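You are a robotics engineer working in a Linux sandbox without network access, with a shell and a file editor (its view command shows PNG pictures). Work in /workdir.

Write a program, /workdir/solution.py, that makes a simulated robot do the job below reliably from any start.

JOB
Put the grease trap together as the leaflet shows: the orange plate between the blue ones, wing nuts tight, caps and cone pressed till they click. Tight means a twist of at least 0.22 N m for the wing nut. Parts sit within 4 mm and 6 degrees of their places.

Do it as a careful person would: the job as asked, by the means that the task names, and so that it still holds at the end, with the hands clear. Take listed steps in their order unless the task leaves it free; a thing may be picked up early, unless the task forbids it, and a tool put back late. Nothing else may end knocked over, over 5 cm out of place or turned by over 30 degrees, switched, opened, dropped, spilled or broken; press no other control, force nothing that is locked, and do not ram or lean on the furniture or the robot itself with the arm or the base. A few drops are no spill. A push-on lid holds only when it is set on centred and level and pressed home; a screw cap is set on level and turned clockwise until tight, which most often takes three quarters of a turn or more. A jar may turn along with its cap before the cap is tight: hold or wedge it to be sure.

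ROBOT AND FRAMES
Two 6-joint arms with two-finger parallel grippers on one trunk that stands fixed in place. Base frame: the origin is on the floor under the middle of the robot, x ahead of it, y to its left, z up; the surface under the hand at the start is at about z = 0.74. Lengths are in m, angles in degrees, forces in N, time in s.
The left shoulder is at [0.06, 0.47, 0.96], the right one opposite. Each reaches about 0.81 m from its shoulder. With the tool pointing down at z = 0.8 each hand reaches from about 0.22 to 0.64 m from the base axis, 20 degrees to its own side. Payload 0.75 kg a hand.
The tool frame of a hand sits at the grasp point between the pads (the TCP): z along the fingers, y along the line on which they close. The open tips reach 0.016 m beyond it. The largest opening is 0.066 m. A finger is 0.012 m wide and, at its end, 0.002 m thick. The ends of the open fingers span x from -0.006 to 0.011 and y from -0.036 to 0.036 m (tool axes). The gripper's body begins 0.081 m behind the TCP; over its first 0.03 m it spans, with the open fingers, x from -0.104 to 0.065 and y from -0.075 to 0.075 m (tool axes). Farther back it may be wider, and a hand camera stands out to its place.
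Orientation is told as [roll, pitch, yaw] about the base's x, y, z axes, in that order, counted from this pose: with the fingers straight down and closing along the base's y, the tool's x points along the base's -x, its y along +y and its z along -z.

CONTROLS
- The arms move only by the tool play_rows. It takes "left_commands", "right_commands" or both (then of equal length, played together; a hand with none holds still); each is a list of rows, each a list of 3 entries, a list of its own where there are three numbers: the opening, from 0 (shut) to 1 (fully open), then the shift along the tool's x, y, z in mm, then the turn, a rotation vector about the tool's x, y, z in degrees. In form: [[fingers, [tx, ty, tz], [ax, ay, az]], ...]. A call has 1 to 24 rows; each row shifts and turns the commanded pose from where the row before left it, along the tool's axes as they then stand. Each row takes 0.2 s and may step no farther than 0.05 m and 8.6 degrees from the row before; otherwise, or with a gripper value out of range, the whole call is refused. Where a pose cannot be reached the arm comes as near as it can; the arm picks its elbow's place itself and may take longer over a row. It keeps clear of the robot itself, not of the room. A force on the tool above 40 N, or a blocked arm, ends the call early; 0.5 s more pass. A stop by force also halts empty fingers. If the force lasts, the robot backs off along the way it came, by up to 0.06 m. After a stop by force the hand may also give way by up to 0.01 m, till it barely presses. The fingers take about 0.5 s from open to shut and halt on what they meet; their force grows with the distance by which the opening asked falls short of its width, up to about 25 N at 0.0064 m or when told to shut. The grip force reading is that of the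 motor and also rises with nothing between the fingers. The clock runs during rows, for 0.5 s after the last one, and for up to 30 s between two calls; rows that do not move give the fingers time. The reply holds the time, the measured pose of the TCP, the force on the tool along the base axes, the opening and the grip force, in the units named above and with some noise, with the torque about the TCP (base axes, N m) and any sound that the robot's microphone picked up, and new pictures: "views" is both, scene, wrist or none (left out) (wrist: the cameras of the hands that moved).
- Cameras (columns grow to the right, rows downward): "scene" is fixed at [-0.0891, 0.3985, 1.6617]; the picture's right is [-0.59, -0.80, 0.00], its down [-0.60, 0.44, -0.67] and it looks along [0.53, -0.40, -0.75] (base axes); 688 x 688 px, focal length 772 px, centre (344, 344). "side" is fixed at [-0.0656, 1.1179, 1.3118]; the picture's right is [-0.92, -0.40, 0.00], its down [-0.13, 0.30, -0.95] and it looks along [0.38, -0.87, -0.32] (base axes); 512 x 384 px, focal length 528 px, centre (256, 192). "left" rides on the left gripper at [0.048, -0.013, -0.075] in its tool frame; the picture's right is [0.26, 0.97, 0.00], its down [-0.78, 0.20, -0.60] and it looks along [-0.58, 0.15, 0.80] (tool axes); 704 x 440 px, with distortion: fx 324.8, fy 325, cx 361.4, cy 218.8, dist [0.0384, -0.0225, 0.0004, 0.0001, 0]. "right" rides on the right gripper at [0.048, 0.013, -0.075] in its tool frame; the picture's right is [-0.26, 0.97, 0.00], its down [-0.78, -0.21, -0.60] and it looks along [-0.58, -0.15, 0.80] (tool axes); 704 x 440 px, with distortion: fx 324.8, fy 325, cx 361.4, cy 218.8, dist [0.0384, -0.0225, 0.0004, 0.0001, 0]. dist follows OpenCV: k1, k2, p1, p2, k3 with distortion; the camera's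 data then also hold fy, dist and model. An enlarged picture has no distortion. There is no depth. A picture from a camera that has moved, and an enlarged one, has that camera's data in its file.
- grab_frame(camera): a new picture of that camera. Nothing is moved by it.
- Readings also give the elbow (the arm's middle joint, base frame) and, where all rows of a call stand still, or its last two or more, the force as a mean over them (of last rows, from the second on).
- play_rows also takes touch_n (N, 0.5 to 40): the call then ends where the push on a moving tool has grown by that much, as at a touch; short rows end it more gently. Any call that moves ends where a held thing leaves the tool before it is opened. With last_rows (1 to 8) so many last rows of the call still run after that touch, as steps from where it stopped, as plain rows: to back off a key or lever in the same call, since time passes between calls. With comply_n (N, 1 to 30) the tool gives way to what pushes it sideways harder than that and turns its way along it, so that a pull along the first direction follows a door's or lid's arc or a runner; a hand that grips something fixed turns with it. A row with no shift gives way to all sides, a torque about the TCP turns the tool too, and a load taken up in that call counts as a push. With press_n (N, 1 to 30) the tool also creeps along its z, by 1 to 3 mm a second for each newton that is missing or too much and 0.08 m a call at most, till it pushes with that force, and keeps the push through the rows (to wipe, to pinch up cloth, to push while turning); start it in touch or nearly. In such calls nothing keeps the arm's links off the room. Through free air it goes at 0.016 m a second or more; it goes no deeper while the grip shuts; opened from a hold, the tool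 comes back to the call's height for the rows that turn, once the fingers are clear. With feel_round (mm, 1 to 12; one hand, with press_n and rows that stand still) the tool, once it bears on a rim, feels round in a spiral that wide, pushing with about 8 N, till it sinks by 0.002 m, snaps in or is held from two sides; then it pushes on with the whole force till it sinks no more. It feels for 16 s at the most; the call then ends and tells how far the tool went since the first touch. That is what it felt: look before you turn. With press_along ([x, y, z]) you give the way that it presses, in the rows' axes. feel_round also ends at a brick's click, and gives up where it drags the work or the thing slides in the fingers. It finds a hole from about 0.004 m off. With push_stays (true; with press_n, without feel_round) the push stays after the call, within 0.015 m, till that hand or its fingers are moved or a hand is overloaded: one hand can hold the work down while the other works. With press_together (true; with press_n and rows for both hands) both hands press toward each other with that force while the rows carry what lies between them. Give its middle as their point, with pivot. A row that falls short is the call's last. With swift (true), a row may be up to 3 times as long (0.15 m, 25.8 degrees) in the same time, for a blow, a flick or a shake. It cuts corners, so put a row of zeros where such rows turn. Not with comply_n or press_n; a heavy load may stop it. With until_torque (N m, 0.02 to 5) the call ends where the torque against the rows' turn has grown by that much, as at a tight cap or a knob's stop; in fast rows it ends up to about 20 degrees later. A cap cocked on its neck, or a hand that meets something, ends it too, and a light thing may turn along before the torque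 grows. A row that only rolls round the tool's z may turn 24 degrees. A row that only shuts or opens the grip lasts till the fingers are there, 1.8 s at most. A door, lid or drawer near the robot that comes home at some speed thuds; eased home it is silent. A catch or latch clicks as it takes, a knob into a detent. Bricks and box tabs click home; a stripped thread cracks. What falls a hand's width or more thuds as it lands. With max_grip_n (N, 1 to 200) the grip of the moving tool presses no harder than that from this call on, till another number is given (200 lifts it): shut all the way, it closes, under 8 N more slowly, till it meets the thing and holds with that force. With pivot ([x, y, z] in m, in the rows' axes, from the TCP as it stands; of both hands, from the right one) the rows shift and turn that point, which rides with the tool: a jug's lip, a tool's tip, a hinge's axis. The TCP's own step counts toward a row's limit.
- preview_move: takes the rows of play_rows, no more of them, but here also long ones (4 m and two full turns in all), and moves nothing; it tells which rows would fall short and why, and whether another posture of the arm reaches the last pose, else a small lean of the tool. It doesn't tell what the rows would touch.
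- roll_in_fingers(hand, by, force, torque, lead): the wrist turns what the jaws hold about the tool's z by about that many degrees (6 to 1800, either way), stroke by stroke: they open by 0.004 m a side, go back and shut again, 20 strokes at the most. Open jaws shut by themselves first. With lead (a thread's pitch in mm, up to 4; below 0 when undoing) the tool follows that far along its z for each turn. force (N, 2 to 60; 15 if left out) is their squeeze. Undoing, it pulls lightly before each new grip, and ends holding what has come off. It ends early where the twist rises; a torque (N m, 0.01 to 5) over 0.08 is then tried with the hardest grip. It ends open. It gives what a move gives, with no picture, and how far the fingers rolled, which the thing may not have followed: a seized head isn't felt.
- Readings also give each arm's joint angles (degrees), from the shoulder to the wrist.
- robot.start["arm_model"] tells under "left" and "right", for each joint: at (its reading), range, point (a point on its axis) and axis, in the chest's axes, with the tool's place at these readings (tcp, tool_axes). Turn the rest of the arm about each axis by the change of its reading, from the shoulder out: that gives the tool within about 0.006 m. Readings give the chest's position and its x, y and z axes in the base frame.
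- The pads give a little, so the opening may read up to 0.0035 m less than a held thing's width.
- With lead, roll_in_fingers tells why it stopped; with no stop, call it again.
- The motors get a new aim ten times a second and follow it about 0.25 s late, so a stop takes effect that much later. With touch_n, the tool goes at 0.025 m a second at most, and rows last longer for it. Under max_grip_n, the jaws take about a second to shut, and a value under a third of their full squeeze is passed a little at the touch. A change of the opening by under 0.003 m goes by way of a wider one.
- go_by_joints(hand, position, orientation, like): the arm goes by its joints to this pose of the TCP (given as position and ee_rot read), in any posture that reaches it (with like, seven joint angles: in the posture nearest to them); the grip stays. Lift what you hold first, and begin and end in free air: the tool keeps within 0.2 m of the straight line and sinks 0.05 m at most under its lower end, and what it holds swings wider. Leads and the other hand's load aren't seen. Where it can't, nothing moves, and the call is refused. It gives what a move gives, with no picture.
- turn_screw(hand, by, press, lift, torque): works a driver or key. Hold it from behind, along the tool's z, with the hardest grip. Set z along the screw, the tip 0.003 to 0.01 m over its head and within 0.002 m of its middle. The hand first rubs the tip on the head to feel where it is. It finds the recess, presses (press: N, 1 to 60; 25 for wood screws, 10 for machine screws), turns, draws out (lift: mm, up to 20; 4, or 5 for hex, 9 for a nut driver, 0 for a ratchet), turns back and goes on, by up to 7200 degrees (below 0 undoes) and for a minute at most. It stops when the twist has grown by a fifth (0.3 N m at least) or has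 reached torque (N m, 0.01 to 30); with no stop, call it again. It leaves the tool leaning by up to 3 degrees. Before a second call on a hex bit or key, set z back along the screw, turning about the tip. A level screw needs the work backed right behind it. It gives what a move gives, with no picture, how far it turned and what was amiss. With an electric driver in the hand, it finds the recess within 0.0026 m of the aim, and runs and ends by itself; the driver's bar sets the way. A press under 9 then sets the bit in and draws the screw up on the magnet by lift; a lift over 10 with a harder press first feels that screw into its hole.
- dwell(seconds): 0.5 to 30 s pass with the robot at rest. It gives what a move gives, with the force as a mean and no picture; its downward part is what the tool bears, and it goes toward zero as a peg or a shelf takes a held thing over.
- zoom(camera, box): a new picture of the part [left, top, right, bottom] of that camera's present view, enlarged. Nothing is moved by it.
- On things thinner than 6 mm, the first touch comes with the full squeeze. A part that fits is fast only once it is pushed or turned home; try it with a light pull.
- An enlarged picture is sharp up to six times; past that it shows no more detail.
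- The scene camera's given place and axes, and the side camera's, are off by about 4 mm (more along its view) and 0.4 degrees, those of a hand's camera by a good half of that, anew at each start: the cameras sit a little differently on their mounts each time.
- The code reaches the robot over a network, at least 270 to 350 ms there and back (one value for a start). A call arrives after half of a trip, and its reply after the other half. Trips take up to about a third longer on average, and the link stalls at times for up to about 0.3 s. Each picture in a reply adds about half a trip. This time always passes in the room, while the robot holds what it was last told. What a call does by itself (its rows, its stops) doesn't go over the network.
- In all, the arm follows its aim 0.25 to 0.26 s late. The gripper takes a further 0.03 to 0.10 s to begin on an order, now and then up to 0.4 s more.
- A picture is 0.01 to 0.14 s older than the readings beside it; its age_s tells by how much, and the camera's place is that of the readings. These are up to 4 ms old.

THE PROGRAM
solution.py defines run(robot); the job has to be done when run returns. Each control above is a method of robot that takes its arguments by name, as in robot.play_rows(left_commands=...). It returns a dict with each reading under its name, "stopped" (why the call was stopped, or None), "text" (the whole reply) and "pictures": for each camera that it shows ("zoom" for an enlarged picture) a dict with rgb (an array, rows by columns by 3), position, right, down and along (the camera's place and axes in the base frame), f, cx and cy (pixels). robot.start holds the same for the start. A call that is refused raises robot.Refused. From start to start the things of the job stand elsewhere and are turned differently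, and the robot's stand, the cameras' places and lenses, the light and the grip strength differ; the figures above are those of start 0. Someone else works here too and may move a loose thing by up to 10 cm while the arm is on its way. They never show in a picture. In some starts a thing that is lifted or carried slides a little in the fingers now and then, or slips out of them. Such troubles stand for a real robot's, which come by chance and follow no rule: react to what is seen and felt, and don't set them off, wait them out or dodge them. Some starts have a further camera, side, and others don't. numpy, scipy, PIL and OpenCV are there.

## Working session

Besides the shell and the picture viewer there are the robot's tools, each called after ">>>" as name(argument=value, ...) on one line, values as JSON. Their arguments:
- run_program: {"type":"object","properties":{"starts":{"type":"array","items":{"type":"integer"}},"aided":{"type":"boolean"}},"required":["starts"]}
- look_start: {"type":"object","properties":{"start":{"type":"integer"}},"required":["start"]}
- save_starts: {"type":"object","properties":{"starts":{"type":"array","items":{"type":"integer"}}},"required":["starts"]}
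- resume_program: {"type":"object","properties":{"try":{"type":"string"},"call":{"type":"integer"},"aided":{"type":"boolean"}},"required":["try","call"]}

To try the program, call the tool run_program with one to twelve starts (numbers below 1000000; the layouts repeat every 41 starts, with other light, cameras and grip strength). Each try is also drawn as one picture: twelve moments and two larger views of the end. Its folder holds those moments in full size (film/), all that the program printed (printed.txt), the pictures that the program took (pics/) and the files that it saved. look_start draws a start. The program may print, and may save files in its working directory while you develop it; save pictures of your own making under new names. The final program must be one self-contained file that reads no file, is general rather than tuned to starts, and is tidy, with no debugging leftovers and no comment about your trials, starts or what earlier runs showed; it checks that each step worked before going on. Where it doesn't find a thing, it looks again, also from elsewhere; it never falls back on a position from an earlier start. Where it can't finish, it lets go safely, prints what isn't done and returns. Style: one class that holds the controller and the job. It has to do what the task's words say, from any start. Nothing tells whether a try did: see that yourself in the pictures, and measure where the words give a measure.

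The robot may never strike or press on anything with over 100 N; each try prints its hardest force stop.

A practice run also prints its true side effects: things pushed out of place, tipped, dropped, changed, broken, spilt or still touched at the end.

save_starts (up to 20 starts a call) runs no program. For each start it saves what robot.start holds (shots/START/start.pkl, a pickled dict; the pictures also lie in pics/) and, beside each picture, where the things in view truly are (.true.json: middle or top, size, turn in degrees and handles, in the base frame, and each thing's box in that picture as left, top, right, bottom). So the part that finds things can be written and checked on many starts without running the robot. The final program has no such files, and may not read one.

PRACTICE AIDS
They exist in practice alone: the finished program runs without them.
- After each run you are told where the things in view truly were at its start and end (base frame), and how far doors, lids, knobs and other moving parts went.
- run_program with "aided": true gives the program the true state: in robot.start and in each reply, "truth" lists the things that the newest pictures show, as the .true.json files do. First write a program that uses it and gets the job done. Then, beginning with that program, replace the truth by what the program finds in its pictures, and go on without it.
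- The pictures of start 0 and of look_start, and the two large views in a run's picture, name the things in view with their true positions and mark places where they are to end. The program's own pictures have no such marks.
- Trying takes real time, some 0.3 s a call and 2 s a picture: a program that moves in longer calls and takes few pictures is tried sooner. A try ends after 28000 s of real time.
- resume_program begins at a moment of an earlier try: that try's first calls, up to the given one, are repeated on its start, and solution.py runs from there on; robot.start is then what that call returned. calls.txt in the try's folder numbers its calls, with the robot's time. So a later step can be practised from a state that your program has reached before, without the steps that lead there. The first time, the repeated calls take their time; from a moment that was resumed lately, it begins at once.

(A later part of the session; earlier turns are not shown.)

```bash
cd /workdir; sed -n 495,935p runs/045_start93/log.txt | cut -c1-190 | grep -v "^\s*$" | head -300; ls runs/045_start93 runs/045_start93/film
```

```text
[344 t650 r1028]    tank       ok  m0.73 n285 s0 step [-0.48 -0.09 -0.49] [ 0.05  0.05 -0.08] 
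[344 t650 r1028]    weir       ok  m0.79 n143 s4 step [ 1.33 -1.16 -0.28] [ 0.09 -0.05  0.18] 
[345 t652 r1030] CHECKPOINT weir
[345 t652 r1031] TAKE pipe left tilt 28 cost 5.0
[347 t662 r1041]  drive l 32 to [0.42 0.26 0.88] miss [2.89 0.01 4.81] [-0.1 -1.  -0.1] F [ 2.  -1.3  3.8] op 65.9 {'rest': 2}
[348 t662 r1043] picture v066_left.jpg
[348 t662 r1043]    rack       ok  m0.82 n597 s1 step [ 0.54 -0.28  0.88] [ 0.    0.   -0.13] 
[348 t662 r1043]    tank       ok  m0.82 n130 s6 step [1.73 0.8  0.67] [-0.12 -0.08  0.27] 
[348 t662 r1043]    pipe       ok  m0.74 n263 s7 step [-0.22 -0.99 -0.37] [ 0.13  0.07 -0.15] 
[348 t662 r1043]    nut in     ok  m0.91 n156 s6 step [0.1  0.34 0.07] [ 0.12  0.05 -0.65] 
[349 t664 r1045]  drive l  4 to [0.42 0.26 0.85] miss [-0.23 -0.98  0.42] [-0.1 -0.1 -0.1] F [ 2.9 -1.   3. ] op 50.0 
[350 t666 r1047]  drive l  2 to [0.42 0.26 0.83] miss [ 0.01 -0.91 -0.23] [-0.1  0.2  0. ] F [ 0.9 -0.7  3.3] op 50.0 
[351 t668 r1049]  opening 0 [0.1]
[351 t668 r1049] SETBACK the fingers missed the pipe
[352 t669 r1051] CHECKPOINT setback
[352 t669 r1051] RECOVER
[353 t670 r1052]  drive l  1 to [0.42 0.26 0.83] miss [-0.1   0.1  -0.09] [ 0.  -0.1 -0.3] F [ 0.2 -0.7 -0.8] op 0.1 {'free': False}
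[354 t672 r1053]  opening 8.1 [8.0]
[355 t674 r1055]  drive l  5 to [0.42 0.26 0.86] miss [-1.08  2.85 -1.48] [ 0.8 -0.   0. ] F [-0.4 -0.7 -6. ] op 8.0 
[356 t676 r1057]  drive l  3 to [0.42 0.26 0.88] miss [-0.3   0.16  0.02] [ 0.2 -0.1 -0.3] F [ 0.   0.7 -5.6] op 65.8 {'rest': 2}
[356 t676 r1058] TAKE pipe left tilt 20 cost 5.1
[357 t680 r1062]  drive l  9 to [0.42 0.26 0.88] miss [ 0.16 -0.59  1.17] [-0.1 -0.1 -0.3] F [ 1.  -0.1 -4.8] op 65.8 {'rest': 2}
[358 t680 r1064] picture v067_left.jpg
[358 t680 r1064]    rack       ok  m0.84 n609 s0 step [0.12 0.03 0.7 ] [ 0.06 -0.01 -0.02] 
[358 t680 r1064]    pipe       BAD m0.12 n300 s3 step [-0.44  0.39 -0.62] [ 0.05 -0.11 -0.03] 
[358 t680 r1064]    nut in     ok  m0.56 n132 s2 step [ 3.    0.77 -0.42] [ 0.14 -0.09 -0.94] WIDE 
[358 t680 r1064] SETBACK not where it was: pipe
[359 t682 r1065] CHECKPOINT setback
[359 t682 r1065] RECOVER
[360 t683 r1067]  drive l  1 to [0.42 0.26 0.88] miss [-1.29 -1.03  0.24] [-0.2  0.2  0.1] F [ 0.5  0.5 -0.4] op 65.8 {'free': False}
[361 t684 r1068]  opening 73.8 [65.8]
[362 t686 r1070]  drive l  5 to [0.42 0.25 0.91] miss [-0.85 -1.06 -1.9 ] [-0.1  0.4 -0.1] F [ 0.4 -0.1 -5.6] op 65.8 
[363 t688 r1072]  drive l  3 to [0.42 0.25 0.93] miss [-0.75  0.57  0.57] [ 0.1 -0.   0.2] F [-0.3 -0.3 -5.4] op 65.8 {'rest': 2}
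[363 t688 r1072] FIND {'pipe'}
[365 t695 r1078]  drive l 25 to [0.25 0.54 0.96] miss [ 1.07 -1.25  3.34] [-0.1 -0.8  0.1] F [0.  1.5 3.5] op 65.8 {'rest': 2}
[366 t695 r1080] picture v068_scene.jpg
[366 t695 r1080]    lid        ok  m0.78 n526 s1 step [-0.05 -0.12 -0.04] [ 0.03 -0.02  0.04] 
[366 t695 r1080]    rack       ok  m0.78 n421 s3 step [ 0.44 -0.47 -0.18] [ 0.01 -0.03 -0.05] 
[366 t695 r1080]    tank       ok  m0.70 n371 s1 step [ 0.14 -0.21 -0.06] [-0.09  0.   -0.  ] 
[366 t695 r1081]   confirm pipe scene [ 0.86 -0.28  0.74] -134
[366 t695 r1081]   -> False
[366 t695 r1081]   confirm pipe scene [ 0.89 -0.27  0.74] -135
[366 t695 r1081]   -> False
[366 t695 r1081]   confirm pipe scene [ 0.75 -0.16  0.74] -127
[366 t695 r1081]   -> False
[367 t695 r1083] picture v069_scene.jpg
[368 t695 r1088] picture v070_scene.jpg
[369 t695 r1096] picture v071_scene.jpg
[370 t695 r1098] picture v072_scene.jpg
[371 t695 r1100] picture v073_side.jpg
[371 t695 r1100]    lid        ok  m0.76 n154 s2 step [ 1.03  7.93 -2.65] [0.02 0.16 0.08] 
[371 t695 r1100]    rack       ok  m0.72 n103 s5 step [-5.9   0.12 -0.24] [-0.09 -0.08  0.31] 
[372 t695 r1101] picture v074_side.jpg
[373 t695 r1104] picture v075_side.jpg
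[374 t695 r1110] picture v076_side.jpg
[375 t695 r1111] picture v077_side.jpg
[378 t723 r1125]  drive r 51 to [ 0.33 -0.12  0.99] miss [ 2.21 -1.58 -7.59] [-0.4  0.9 -0.4] F [-6.4 -8.  -2. ] op 66.1 {'rest': 2}
[379 t723 r1127] picture v078_right.jpg
[379 t723 r1127]    lid        ok  m0.78 n334 s1 step [0.64 0.24 0.9 ] [-0.11 -0.03  0.02] 
[379 t723 r1127]    tank       ok  m0.67 n263 s6 step [-1.03 -1.2  -1.17] [-0.05  0.12  0.19] 
[380 t723 r1129] picture v079_right.jpg
[381 t723 r1133] picture v080_right.jpg
[382 t723 r1139] picture v081_right.jpg
[383 t723 r1142] picture v082_right.jpg
[384 t723 r1144] picture v083_right.jpg
[385 t723 r1147] picture v084_right.jpg
[386 t735 r1152]  drive r 15 to [ 0.33 -0.42  0.99] miss [0.96 0.91 1.85] [-0.3 -0.4  0.7] F [7.2 1.4 1.4] op 66.1 {'rest': 2}
[387 t735 r1155] picture v085_right.jpg
[387 t735 r1156]    lid        ok  m0.64 n498 s1 step [ 0.11 -0.14  1.24] [-0.11 -0.06  0.13] 
[388 t735 r1158] picture v086_right.jpg
[389 t735 r1160] picture v087_right.jpg
[390 t735 r1165] picture v088_right.jpg
[391 t735 r1167] picture v089_right.jpg
[392 t735 r1170] picture v090_right.jpg
[392 t735 r1171]    pipe       ok  m0.50 n171 s1 step [ 4.21 -1.23 -4.  ] [-0.25  0.25 -0.16] 
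[393 t745 r1176]  drive r 15 to [ 0.61 -0.34  0.9 ] miss [ 0.36 -1.94 -6.69] [-0.4  0.8 -0.2] F [-15.5  -4.4  -2.3] op 66.1 {'rest': 2}
[394 t745 r1178] picture v091_right.jpg
[394 t745 r1178]    lid        ok  m0.65 n114 s0 step [-0.8  -0.22  0.04] [-0.02  0.06 -0.03] 
[394 t745 r1179]    pipe       ok  m0.54 n89 s3 step [-1.09  3.14  4.32] [ 0.13 -0.29 -4.51] 
[394 t745 r1179] TAKE pipe right tilt 45 cost 5.4
[396 t754 r1190]  drive r 28 to [ 0.66 -0.33  0.83] miss [-1.56  0.41 -2.06] [-0.4  0.3 -0.3] F [-4.3  0.3  2.6] op 66.1 {'rest': 2}
[397 t754 r1193] picture v092_right.jpg
[397 t754 r1193]    rack       ok  m0.63 n303 s2 step [-4.48 -0.07  2.57] [ 0.22 -0.24  0.39] 
[397 t754 r1193]    pipe       BAD m0.02 n30 s0 step [-0.35  0.19  0.14] [0.27 0.33 0.13] 
[397 t754 r1193] SETBACK not where it was: pipe
[398 t756 r1195] CHECKPOINT setback
[398 t756 r1195] RECOVER
[399 t757 r1197]  drive r  1 to [ 0.66 -0.33  0.83] miss [-0.45 -0.58 -0.47] [-0.3  0.3  0.1] F [-3.8  1.3 -1. ] op 66.1 {'free': False}
[400 t759 r1198]  opening 74.1 [66.1]
[401 t761 r1200]  drive r  5 to [ 0.66 -0.33  0.85] miss [-0.81 -0.93 -0.89] [-0.4  0.2  0.3] F [ 1.8  0.6 -4.5] op 66.1 
[402 t763 r1203]  drive r  3 to [ 0.66 -0.33  0.88] miss [ 1.56 -1.21 -0.63] [-0.2 -0.2 -0.2] F [ 2.1  0.7 -5.5] op 66.1 {'rest': 2}
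[402 t763 r1203] FIND {'pipe'}
[405 t777 r1220]  drive r 42 to [ 0.04 -0.67  0.96] miss [4.52 0.82 5.21] [-1.4 -1.   0.2] F [ 0.7 -0.9  3.8] op 66.1 {'rest': 2}
[406 t777 r1222] picture v093_scene.jpg
[406 t777 r1222]    lid        ok  m0.79 n525 s1 step [-0.04 -0.11 -0.05] [ 0.03 -0.02  0.05] 
[406 t777 r1222]    rack       ok  m0.78 n423 s1 step [ 0.17 -0.15 -0.1 ] [ 0.01 -0.03 -0.  ] 
[406 t777 r1222]    tank       ok  m0.71 n370 s1 step [ 0.08 -0.04  0.  ] [-0.1   0.01 -0.04] 
[407 t777 r1226] picture v094_scene.jpg
[408 t777 r1230] picture v095_scene.jpg
[409 t777 r1237] picture v096_scene.jpg
[410 t777 r1239] picture v097_side.jpg
[410 t777 r1239]    lid        ok  m0.75 n154 s1 step [ 0.43  0.15 -0.07] [-0.01  0.09 -0.01] 
[410 t777 r1239]    rack       ok  m0.72 n106 s0 step [-0.06  0.07  0.14] [-0.   -0.   -0.04] 
[411 t777 r1241] picture v098_side.jpg
[412 t777 r1244] picture v099_side.jpg
[413 t777 r1249] picture v100_side.jpg
[414 t777 r1251] picture v101_side.jpg
[417 t802 r1268]  drive r 51 to [ 0.33 -0.12  0.99] miss [ 1.74 -2.92 -6.93] [-0.6  0.9 -0.2] F [-6.2 -7.6 -2.4] op 66.1 {'rest': 2}
[418 t802 r1270] picture v102_right.jpg
[418 t802 r1270]    lid        ok  m0.78 n344 s0 step [0.37 0.62 0.22] [ 0.01 -0.03 -0.01] 
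[418 t802 r1270]    tank       ok  m0.66 n259 s5 step [-0.84 -0.8  -0.78] [-0.03  0.17  0.12] 
[419 t802 r1273] picture v103_right.jpg
[420 t802 r1276] picture v104_right.jpg
[421 t802 r1282] picture v105_right.jpg
[422 t802 r1284] picture v106_right.jpg
[423 t802 r1287] picture v107_right.jpg
[424 t802 r1289] picture v108_right.jpg
[425 t813 r1295]  drive r 15 to [ 0.33 -0.42  0.99] miss [ 1.7  -0.07  2.6 ] [-0.3 -0.5  0.3] F [6.4 0.5 1. ] op 66.1 {'rest': 2}
[426 t813 r1297] picture v109_right.jpg
[426 t813 r1297]    lid        ok  m0.64 n498 s1 step [0.47 0.07 0.97] [-0.08 -0.1   0.09] 
[427 t813 r1299] picture v110_right.jpg
[428 t813 r1301] picture v111_right.jpg
[429 t813 r1307] picture v112_right.jpg
[430 t813 r1310] picture v113_right.jpg
[431 t822 r1315]  drive r 13 to [ 0.48 -0.25  0.99] miss [ 1.01 -1.48 -4.71] [-0.7  0.5  0. ] F [-10.   -4.8  -3.1] op 66.1 {'rest': 2}
[432 t822 r1317] picture v114_right.jpg
[432 t822 r1317]    rack       ok  m0.80 n229 s1 step [1.48 0.74 1.66] [ 0.18 -0.04 -0.05] 
[432 t822 r1317]    lid        ok  m0.75 n154 s2 step [-0.37 -0.52  1.17] [-0.04 -0.02  0.03] 
[433 t822 r1320] picture v115_right.jpg
[434 t822 r1323] picture v116_right.jpg
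[435 t822 r1329] picture v117_right.jpg
[436 t822 r1331] picture v118_right.jpg
[437 t822 r1334] picture v119_right.jpg
[438 t832 r1339]  drive r 13 to [ 0.33 -0.45  0.99] miss [0.12 1.01 3.65] [ 0.3 -0.5  0. ] F [5.9 1.8 1.8] op 66.1 {'rest': 2}
[439 t832 r1341] picture v120_right.jpg
[439 t832 r1342]    lid        ok  m0.59 n306 s0 step [ 0.77 -0.4   0.43] [ 0.02 -0.07  0.03] 
[439 t832 r1342]    tank       ok  m0.67 n164 s13 step [-0.03 -0.48 -0.07] [-0.39  0.07  0.06] 
[440 t832 r1344] picture v121_right.jpg
[441 t832 r1347] picture v122_right.jpg
[442 t832 r1354] picture v123_right.jpg
[443 t832 r1356] picture v124_right.jpg
[443 t832 r1356]    pipe       ok  m0.50 n184 s10 step [-14.21 -13.67  11.24] [-1.4   2.51 -0.55] 
[444 t843 r1362]  drive r 14 to [ 0.59 -0.51  0.92] miss [ 0.05 -0.18 -4.36] [0.2 0.3 0.1] F [-13.3   2.   -0.7] op 66.1 {'rest': 2}
[445 t843 r1364] picture v125_right.jpg
[445 t843 r1364]    lid        ok  m0.58 n104 s0 step [-0.12  0.47  0.1 ] [0.08 0.02 0.11] 
[445 t843 r1364]    pipe       BAD m0.23 n87 s7 step [11.16  3.62 -0.65] [-2.93 -0.76 -4.13] 
[445 t843 r1364] SETBACK that wasn't the pipe
[446 t845 r1366] CHECKPOINT setback
[446 t845 r1366] RECOVER
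[447 t846 r1367]  drive r  1 to [ 0.59 -0.51  0.92] miss [-0.  -0.1  0.2] [ 0.  -0.  -0.1] F [ 2.3 -0.1  1.2] op 66.1 {'free': False}
[448 t847 r1368]  opening 74.1 [66.1]
[449 t849 r1371]  drive r  5 to [ 0.59 -0.51  0.94] miss [ 0.78 -0.89 -0.88] [-0.2  0.2 -0.1] F [ 0.7 -1.4 -5.2] op 66.1 
[450 t851 r1373]  drive r  3 to [ 0.59 -0.51  0.96] miss [ 0.14  0.44 -1.41] [ 0.2 -0.2 -0.3] F [ 2.5 -0.8 -4.1] op 66.1 {'rest': 2}
[450 t851 r1373] FIND {'pipe'}
[452 t861 r1383]  drive r 37 to [ 0.04 -0.67  0.96] miss [ 1.77 -0.09  4.23] [-1.1  0.1 -0.1] F [-0.8 -0.7  2.7] op 66.1 {'rest': 2}
[453 t861 r1386] picture v126_scene.jpg
[453 t861 r1386]    lid        ok  m0.79 n525 s1 step [-0.02 -0.11 -0.05] [ 0.03 -0.02  0.05] 
[453 t861 r1386]    rack       ok  m0.78 n426 s0 step [ 0.1  -0.09 -0.08] [ 0.01 -0.03  0.01] 
[453 t861 r1386]    tank       ok  m0.71 n369 s1 step [0.01 0.   0.02] [-0.1   0.01 -0.04] 
[454 t861 r1388] picture v127_scene.jpg
[455 t861 r1392] picture v128_scene.jpg
[456 t861 r1399] picture v129_scene.jpg
[457 t861 r1401] picture v130_scene.jpg
[458 t861 r1403] picture v131_side.jpg
[458 t861 r1403]    lid        ok  m0.76 n155 s0 step [ 0.17 -0.01 -0.  ] [-0.02  0.06 -0.02] 
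[458 t861 r1403]    rack       ok  m0.72 n106 s0 step [ 0.04  0.2  -0.05] [-0.01 -0.02 -0.04] 
[459 t861 r1404] picture v132_side.jpg
[460 t861 r1407] picture v133_side.jpg
[461 t861 r1412] picture v134_side.jpg
[464 t885 r1426]  drive r 51 to [ 0.33 -0.12  0.99] miss [ 2.87 -3.5  -6.47] [-0.7  0.8 -0.3] F [-7.1 -8.  -2.6] op 66.1 {'rest': 2}
[465 t885 r1428] picture v135_right.jpg
[465 t885 r1428]    lid        ok  m0.78 n351 s0 step [0.18 0.28 0.21] [-0.01 -0.   -0.01] 
[465 t885 r1428]    tank       ok  m0.67 n256 s5 step [-0.65 -0.58 -0.96] [-0.03  0.21  0.1 ] 
[466 t885 r1430] picture v136_right.jpg
[467 t885 r1434] picture v137_right.jpg
[468 t885 r1442] picture v138_right.jpg
[469 t885 r1444] picture v139_right.jpg
[470 t885 r1447] picture v140_right.jpg
[470 t885 r1447]    pipe       ok  m0.48 n402 s0 step [-0.31 -0.18  0.62] [-0.1   0.32 -0.23] 
[471 t896 r1450]  drive r  8 to [ 0.33 -0.13  0.9 ] miss [ 2.11 -0.86 -0.75] [-0.4 -0.1  0.3] F [ 8.3  8.5 -1.2] op 66.1 {'rest': 2}
[472 t896 r1452] picture v141_right.jpg
[472 t896 r1452]    tank       ok  m0.62 n215 s7 step [ 0.66 -0.1   0.76] [ 0.36 -0.61  0.05] 
[472 t896 r1452]    rack       ok  m0.74 n187 s4 step [-0.07 -0.48 -1.45] [-0.12  0.2  -0.08] 
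[472 t896 r1452]    pipe       BAD m0.26 n109 s3 step [ 0.33 -0.94  4.65] [ 3.52 -0.36  0.18] 
[472 t896 r1452] SETBACK that wasn't the pipe
[473 t898 r1454] CHECKPOINT setback
[473 t898 r1454] RECOVER
[474 t900 r1455]  drive r  1 to [ 0.33 -0.13  0.9 ] miss [-0.94  1.08 -0.83] [0.3 0.1 0.1] F [ 2.7  2.3 -1.8] op 66.1 {'free': False}
[475 t901 r1456]  opening 74.1 [66.1]
[476 t903 r1459]  drive r  5 to [ 0.33 -0.13  0.92] miss [-0.92 -1.12 -0.89] [ 0.1 -0.1 -0.1] F [ 1.   0.3 -4.6] op 66.1 
[477 t905 r1461]  drive r  3 to [ 0.33 -0.13  0.95] miss [-0.39 -0.22  0.03] [ 0.2 -0.1  0.1] F [ 0.6  1.3 -4.9] op 66.1 {'rest': 2}
[477 t905 r1461] FIND {'pipe'}
[480 t919 r1477]  drive r 56 to [ 0.04 -0.67  0.96] miss [ 3.01 -1.89  5.69] [-1.  -0.4  0.1] F [-0.3 -0.6  2.9] op 66.1 {'rest': 2}
[481 t919 r1478] picture v142_scene.jpg
[481 t919 r1478]    lid        ok  m0.78 n526 s1 step [-0.02 -0.1  -0.05] [ 0.03 -0.02  0.05] 
[481 t919 r1479]    rack       ok  m0.78 n427 s0 step [ 0.07 -0.06 -0.07] [ 0.01 -0.03  0.02] 
[481 t919 r1479]    tank       ok  m0.71 n369 s1 step [0.02 0.02 0.04] [-0.11  0.01 -0.04] 
[482 t919 r1481] picture v143_scene.jpg
[483 t919 r1485] picture v144_scene.jpg
[484 t919 r1493] picture v145_scene.jpg
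[485 t919 r1495] picture v146_scene.jpg
[486 t919 r1496] picture v147_side.jpg
[486 t919 r1496]    lid        ok  m0.75 n154 s0 step [ 0.29  0.36 -0.21] [-0.01  0.05 -0.01] 
[486 t919 r1497]    rack       ok  m0.72 n103 s0 step [ 0.07  0.25 -0.19] [-0.01 -0.01 -0.03] 
[487 t919 r1498] picture v148_side.jpg
[488 t919 r1501] picture v149_side.jpg
[489 t919 r1502] picture v150_side.jpg
[490 t919 r1508] picture v151_side.jpg
[491 t919 r1509] picture v152_side.jpg
[494 t947 r1521]  drive r 50 to [ 0.33 -0.12  0.99] miss [ 2.07 -2.47 -8.31] [-0.5  0.8 -0.3] F [-5.5 -6.4 -1.7] op 66.1 {'rest': 2}
[495 t947 r1523] picture v153_right.jpg
[495 t947 r1523]    lid        ok  m0.79 n339 s0 step [0.37 0.37 0.21] [ 0.   -0.02  0.  ] 
[495 t947 r1523]    tank       ok  m0.65 n256 s3 step [-0.69 -0.48 -0.31] [0.01 0.16 0.03] 
[496 t947 r1525] picture v154_right.jpg
[497 t947 r1528] picture v155_right.jpg
[498 t947 r1534] picture v156_right.jpg
[499 t947 r1536] picture v157_right.jpg
[500 t958 r1540]  drive r 15 to [ 0.33 -0.42  0.99] miss [ 1.68 -0.04  1.83] [-0.3 -0.3  0.5] F [7.5 1.  1.5] op 66.1 {'rest': 2}
[501 t958 r1542] picture v158_right.jpg
[501 t958 r1542]    lid        ok  m0.64 n496 s0 step [0.46 0.2  0.29] [-0.05 -0.06  0.09] 
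[502 t958 r1544] picture v159_right.jpg
[503 t958 r1545] picture v160_right.jpg
[504 t958 r1550] picture v161_right.jpg
[505 t958 r1552] picture v162_right.jpg
[506 t958 r1554] picture v163_right.jpg
[506 t958 r1554]    pipe       BAD m0.18 n217 s1 step [-1.73  1.75 -3.94] [-0.38  0.53  1.4 ] 
[507 t968 r1559]  drive r 15 to [ 0.61 -0.33  0.9 ] miss [-0.71 -1.52 -6.11] [-0.1  0.7 -0.3] F [-14.   -3.1  -0.3] op 66.1 {'rest': 2}
[508 t968 r1560] picture v164_right.jpg
[508 t968 r1560]    lid        ok  m0.64 n116 s0 step [-0.42  0.16 -0.09] [ 0.03  0.04 -0.02] 
[508 t968 r1561]    pipe       BAD m0.42 n121 s3 step [-10.24  -8.62  -1.99] [-3.97 -0.49 -6.89] 
[508 t968 r1561] SETBACK that wasn't the pipe
[509 t970 r1562] CHECKPOINT setback
[509 t970 r1562] RECOVER
[510 t972 r1563]  drive r  1 to [ 0.61 -0.34  0.89] miss [-0.1 -0.   1.2] [-0. -0. -0.] F [-4.4 -1.5  0. ] op 66.1 {'free': False}
[511 t973 r1564]  opening 74.1 [66.1]
[512 t975 r1566]  drive r  5 to [ 0.61 -0.34  0.92] miss [ 0.41  0.52 -0.82] [ 0.  0. -0.] F [ 2.1  0.8 -3.5] op 66.1 
[513 t977 r1568]  drive r  3 to [ 0.61 -0.34  0.94] miss [-0.    0.19 -2.56] [-0.   0.2  0.2] F [-17.1  -3.9  -3.7] op 66.1 {'rest': 2}
[513 t977 r1568] FIND {'pipe'}
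[515 t988 r1578]  drive r 44 to [ 0.04 -0.67  0.96] miss [2.43 2.02 4.63] [-1.3 -0.   0.2] F [-0.8 -0.8  3.5] op 66.1 {'rest': 2}
[516 t988 r1579] picture v165_scene.jpg
[516 t988 r1579]    lid        ok  m0.79 n526 s0 step [-0.02 -0.08 -0.04] [ 0.03 -0.01  0.05] 
[516 t988 r1579]    rack       ok  m0.78 n426 s0 step [ 0.06 -0.05 -0.07] [ 0.01 -0.03  0.02] 
[516 t988 r1579]    tank       ok  m0.70 n371 s1 step [0.02 0.   0.03] [-0.11  0.02 -0.03] 
[517 t988 r1581] picture v166_scene.jpg
[518 t988 r1586] picture v167_scene.jpg
[519 t988 r1594] picture v168_scene.jpg
[520 t988 r1595] picture v169_scene.jpg
[521 t988 r1597] picture v170_side.jpg
[521 t988 r1597]    lid        ok  m0.75 n153 s0 step [ 0.1   0.19 -0.16] [-0.02 -0.01 -0.01] 
[521 t988 r1597]    rack       ok  m0.72 n101 s0 step [ 0.08  0.26 -0.13] [-0.01 -0.   -0.03] 
[522 t988 r1598] picture v171_side.jpg
[523 t988 r1601] picture v172_side.jpg
[524 t988 r1606] picture v173_side.jpg
[525 t988 r1607] picture v174_side.jpg
[528 t1015 r1621]  drive r 51 to [ 0.33 -0.12  0.99] miss [ 2.26 -1.87 -7.91] [-0.4  0.7 -0.6] F [-6.4 -7.7 -1.7] op 66.1 {'rest': 2}
[529 t1015 r1622] picture v175_right.jpg
[529 t1015 r1622]    lid        ok  m0.78 n336 s0 step [0.15 0.23 0.2 ] [-0.01  0.01 -0.03] 
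[529 t1015 r1623]    tank       ok  m0.66 n258 s3 step [-0.66 -0.51 -0.82] [-0.01  0.13  0.1 ] 
[530 t1015 r1624] picture v176_right.jpg
[531 t1015 r1627] picture v177_right.jpg
[532 t1015 r1632] picture v178_right.jpg
[533 t1015 r1634] picture v179_right.jpg
[534 t1015 r1636] picture v180_right.jpg
[535 t1026 r1640]  drive r 15 to [ 0.33 -0.42  0.99] miss [ 2.26 -0.87  2.22] [-0.3  0.   0.7] F [8.2 1.6 1.2] op 66.1 {'rest': 2}
[536 t1026 r1641] picture v181_right.jpg
[536 t1026 r1641]    lid        ok  m0.64 n495 s0 step [0.21 0.32 0.36] [-0.05 -0.06  0.08] 
[537 t1026 r1643] picture v182_right.jpg
[538 t1026 r1645] picture v183_right.jpg
[539 t1033 r1652]  drive r 13 to [ 0.48 -0.25  0.99] miss [ 1.2   1.09 -3.04] [-0.2  0.4 -0.3] F [-3.7 -2.3  0.3] op 66.1 {'rest': 2}
[540 t1033 r1654] picture v184_right.jpg
[540 t1033 r1654]    rack       ok  m0.81 n263 s1 step [1.16 1.23 1.91] [ 0.22 -0.11 -0.01] 
[540 t1033 r1654]    lid        ok  m0.74 n142 s1 step [-0.49 -0.8   0.45] [ 0.03  0.04 -0.01] 
[541 t1033 r1656] picture v185_right.jpg
[542 t1033 r1658] picture v186_right.jpg
[543 t1033 r1663] picture v187_right.jpg
[544 t1042 r1667]  drive r 13 to [ 0.33 -0.45  0.99] miss [-0.08 -0.13  1.01] [ 0.  -0.8 -0.1] F [6.7 2.  2.8] op 66.1 {'rest': 2}
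[545 t1042 r1668] picture v188_right.jpg
[545 t1042 r1669]    lid        ok  m0.58 n299 s0 step [ 0.38 -0.51  0.21] [-0.01 -0.03 -0.01] 
[545 t1042 r1669]    tank       ok  m0.66 n154 s16 step [ 0.   -0.33 -0.54] [-0.48  0.19  0.01] 
[546 t1042 r1671] picture v189_right.jpg
[547 t1042 r1673] picture v190_right.jpg
[548 t1042 r1679] picture v191_right.jpg
[549 t1042 r1681] picture v192_right.jpg
[550 t1054 r1686]  drive r 16 to [ 0.33 -0.55  0.99] miss [-0.04  2.84  0.65] [0.2 0.  0. ] F [-5.9  2.4 -1.7] op 66.1 {'rest': 2}
[551 t1054 r1687] picture v193_right.jpg
[551 t1054 r1687]    lid        ok  m0.64 n215 s1 step [0.28 0.44 0.21] [ 0.2  -0.08 -0.  ] 
[552 t1054 r1689] picture v194_right.jpg
[553 t1054 r1691] picture v195_right.jpg
[555 t1066 r1701]  drive r 30 to [ 0.04 -0.67  0.96] miss [-0.19  1.3   2.12] [-0.5  0.3  0.2] F [0.1 0.5 2.9] op 66.1 {'rest': 2}
[557 t1074 r1709]  drive l 28 to [0.33 0.12 0.99] miss [ 0.88  0.69 -5.78] [0.1 0.7 0.1] F [-5.7  7.7 -2.1] op 65.8 {'rest': 2}
[558 t1074 r1710] picture v196_left.jpg
[558 t1074 r1711]    tank       ok  m0.68 n265 s4 step [-1.16 -1.24 -0.8 ] [ 0.21  0.15 -0.03] 
[559 t1074 r1712] picture v197_left.jpg
[560 t1074 r1716] picture v198_left.jpg
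[561 t1074 r1718] picture v199_left.jpg
[562 t1074 r1723] picture v200_left.jpg
[563 t1074 r1725] picture v201_left.jpg
[564 t1085 r1730]  drive l 15 to [0.33 0.42 0.99] miss [ 1.05 -1.26  1.16] [ 0.4 -0.3 -0.6] F [ 7.9 -1.6  1.4] op 65.8 {'rest': 2}
[565 t1085 r1732] picture v202_left.jpg
[565 t1085 r1732]    rack       ok  m0.80 n440 s1 step [ 1.19 -0.02  2.13] [-0.13 -0.29  0.13] 
runs/045_start93:
calls.txt
cp_1030_t2108.5_cone.json
cp_1030_t2108.5_cone.pkl
cp_1060_t2162.0_vent.json
cp_1060_t2162.0_vent.pkl
cp_143_t324.1_haul.json
cp_143_t324.1_haul.pkl
cp_175_t383.4_hauled.json
cp_175_t383.4_hauled.pkl
cp_213_t451.1_basket.json
cp_213_t451.1_basket.pkl
cp_255_t515.5_baffle_in.json
cp_255_t515.5_baffle_in.pkl
cp_28_t60.8_surveyed.json
cp_28_t60.8_surveyed.pkl
cp_303_t587.3_baffle_out.json
cp_303_t587.3_baffle_out.pkl
cp_345_t652.1_weir.json
cp_345_t652.1_weir.pkl
cp_352_t669.0_setback.json
cp_352_t669.0_setback.pkl
cp_359_t681.9_setback.json
cp_359_t681.9_setback.pkl
cp_398_t756.0_setback.json
cp_398_t756.0_setback.pkl
cp_446_t844.7_setback.json
cp_446_t844.7_setback.pkl
cp_473_t898.2_setback.json
cp_473_t898.2_setback.pkl
cp_509_t970.5_setback.json
cp_509_t970.5_setback.pkl
cp_716_t1391.1_pipe.json
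cp_716_t1391.1_pipe.pkl
cp_750_t1455.3_cap.json
cp_750_t1455.3_cap.pkl
cp_789_t1518.8_lid.json
cp_789_t1518.8_lid.pkl
cp_806_t1564.0_setback.json
cp_806_t1564.0_setback.pkl
cp_812_t1570.7_setback.json
cp_812_t1570.7_setback.pkl
cp_854_t1656.3_tighten_nut_in.json
cp_854_t1656.3_tighten_nut_in.pkl
cp_912_t1820.4_nut_in.json
cp_912_t1820.4_nut_in.pkl
cp_941_t1891.5_tighten_nut_out.json
cp_941_t1891.5_tighten_nut_out.pkl
cp_999_t2052.7_nut_out.json
cp_999_t2052.7_nut_out.pkl
film
film.png
log.txt
pics
printed.txt
solution.py
v001_left.jpg
v002_right.jpg
v003_scene.jpg
v004_scene.jpg
v005_scene.jpg
v006_scene.jpg
v007_scene.jpg
v008_scene.jpg
v009_scene.jpg
v010_scene.jpg
v011_scene.jpg
v012_scene.jpg
v013_scene.jpg
v014_scene.jpg
v015_right.jpg
v016_right.jpg
v017_left.jpg
v018_left.jpg
v019_left.jpg
v020_left.jpg
v021_left.jpg
v022_right.jpg
v023_right.jpg
v024_right.jpg
v025_right.jpg
v026_left.jpg
v027_left.jpg
v028_left.jpg
v029_left.jpg
v030_right.jpg
v031_right.jpg
v032_right.jpg
v033_right.jpg
v034_right.jpg
v035_right.jpg
v036_right.jpg
v037_right.jpg
v038_left.jpg
v039_right.jpg
v040_left.jpg
v041_right.jpg
v042_left.jpg
v043_left.jpg
v044_left.jpg
v045_scene.jpg
v046_left.jpg
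v047_left.jpg
v048_left.jpg
v049_left.jpg
v050_left.jpg
v051_scene.jpg
v052_left.jpg
v053_left.jpg
v054_left.jpg
v055_left.jpg
v056_left.jpg
v057_scene.jpg
v058_left.jpg
v059_left.jpg
v060_left.jpg
v061_left.jpg
v062_left.jpg
v063_scene.jpg
v064_left.jpg
v065_left.jpg
v066_left.jpg
v067_left.jpg
v068_scene.jpg
v069_scene.jpg
v070_scene.jpg
v071_scene.jpg
v072_scene.jpg
v073_side.jpg
v074_side.jpg
v075_side.jpg
v076_side.jpg
v077_side.jpg
v078_right.jpg
v079_right.jpg
v080_right.jpg
v081_right.jpg
v082_right.jpg
v083_right.jpg
v084_right.jpg
v085_right.jpg
v086_right.jpg
v087_right.jpg
v088_right.jpg
v089_right.jpg
v090_right.jpg
v091_right.jpg
v092_right.jpg
v093_scene.jpg
v094_scene.jpg
v095_scene.jpg
v096_scene.jpg
v097_side.jpg
v098_side.jpg
v099_side.jpg
v100_side.jpg
v101_side.jpg
v102_right.jpg
v103_right.jpg
v104_right.jpg
v105_right.jpg
v106_right.jpg
v107_right.jpg
v108_right.jpg
v109_right.jpg
v110_right.jpg
v111_right.jpg
v112_right.jpg
v113_right.jpg
v114_right.jpg
v115_right.jpg
v116_right.jpg
v117_right.jpg
v118_right.jpg
v119_right.jpg
v120_right.jpg
v121_right.jpg
v122_right.jpg
v123_right.jpg
v124_right.jpg
v125_right.jpg
v126_scene.jpg
v127_scene.jpg
v128_scene.jpg
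v129_scene.jpg
v130_scene.jpg
v131_side.jpg
v132_side.jpg
v133_side.jpg
v134_side.jpg
v135_right.jpg
v136_right.jpg
v137_right.jpg
v138_right.jpg
v139_right.jpg
v140_right.jpg
v141_right.jpg
v142_scene.jpg
v143_scene.jpg
v144_scene.jpg
v145_scene.jpg
v146_scene.jpg
v147_side.jpg
v148_side.jpg
v149_side.jpg
v150_side.jpg
v151_side.jpg
v152_side.jpg
v153_right.jpg
v154_right.jpg
v155_right.jpg
v156_right.jpg
v157_right.jpg
v158_right.jpg
v159_right.jpg
v160_right.jpg
v161_right.jpg
v162_right.jpg
v163_right.jpg
v164_right.jpg
v165_scene.jpg
v166_scene.jpg
v167_scene.jpg
v168_scene.jpg
v169_scene.jpg
v170_side.jpg
v171_side.jpg
v172_side.jpg
v173_side.jpg
v174_side.jpg
v175_right.jpg
v176_right.jpg
v177_right.jpg
v178_right.jpg
v179_right.jpg
v180_right.jpg
v181_right.jpg
v182_right.jpg
v183_right.jpg
v184_right.jpg
v185_right.jpg
v186_right.jpg
v187_right.jpg
v188_right.jpg
v189_right.jpg
v190_right.jpg
v191_right.jpg
v192_right.jpg
v193_right.jpg
v194_right.jpg
v195_right.jpg
v196_left.jpg
v197_left.jpg
v198_left.jpg
v199_left.jpg
v200_left.jpg
v201_left.jpg
v202_left.jpg
v203_left.jpg
v204_left.jpg
v205_left.jpg
v206_left.jpg
v207_left.jpg
v208_left.jpg
v209_left.jpg
v210_left.jpg
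v211_left.jpg
v212_left.jpg
v213_left.jpg
v214_left.jpg
v215_scene.jpg
v216_scene.jpg
v217_scene.jpg
v218_scene.jpg
v219_scene.jpg
v220_scene.jpg
v221_side.jpg
v222_side.jpg
v223_side.jpg
v224_side.jpg
v225_side.jpg
v226_right.jpg
v227_right.jpg
v228_right.jpg
v229_right.jpg
v230_right.jpg
v231_right.jpg
v232_right.jpg
v233_right.jpg
v234_right.jpg
v235_right.jpg
v236_right.jpg
v237_right.jpg
v238_right.jpg
v239_right.jpg
v240_right.jpg
v241_right.jpg
v242_right.jpg
v243_right.jpg
v244_right.jpg
v245_right.jpg
v246_right.jpg
v247_right.jpg
v248_right.jpg
v249_right.jpg
v250_left.jpg
v251_left.jpg
v252_left.jpg
v253_left.jpg
v254_left.jpg
v255_left.jpg
v256_left.jpg
v257_left.jpg
v258_left.jpg
v259_left.jpg
v260_left.jpg
v261_scene.jpg
v262_left.jpg
v263_left.jpg
v264_scene.jpg
v265_left.jpg
v266_scene.jpg
v267_left.jpg
v268_left.jpg
v269_left.jpg
v270_right.jpg
v271_right.jpg
v272_right.jpg
v273_scene.jpg
v274_right.jpg
v275_right.jpg
v276_right.jpg
v277_scene.jpg
v278_scene.jpg
v279_right.jpg
v280_left.jpg
v281_scene.jpg
v282_right.jpg
v283_left.jpg
v284_right.jpg
v285_left.jpg
v286_left.jpg
v287_left.jpg
v288_scene.jpg
v289_left.jpg
v290_left.jpg
v291_scene.jpg
v292_left.jpg
v293_left.jpg
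v294_left.jpg
v295_left.jpg
v296_left.jpg
v297_left.jpg
v298_scene.jpg
v299_left.jpg
v300_scene.jpg
v301_left.jpg
v302_left.jpg
v303_left.jpg
v304_left.jpg
v305_left.jpg
v306_left.jpg
v307_left.jpg
v308_left.jpg
v309_left.jpg
v310_left.jpg
v311_left.jpg
v312_right.jpg
v313_right.jpg
v314_right.jpg
v315_scene.jpg
v316_right.jpg
v317_scene.jpg
v318_right.jpg
v319_right.jpg
v320_right.jpg
v321_right.jpg
v322_right.jpg
v323_right.jpg
v324_right.jpg
v325_right.jpg
v326_right.jpg
v327_right.jpg
v328_right.jpg
v329_right.jpg
v330_right.jpg
v331_right.jpg
v332_scene.jpg
v333_right.jpg
v334_right.jpg
v335_right.jpg
v336_right.jpg
v337_scene.jpg
v338_right.jpg
views.pkl

runs/045_start93/film:
00_0s.png
01_52s.png
02_111s.png
03_196s.png
04_308s.png
05_482s.png
06_774s.png
07_958s.png
08_1190s.png
09_1471s.png
10_1819s.png
11_2175s.png
```

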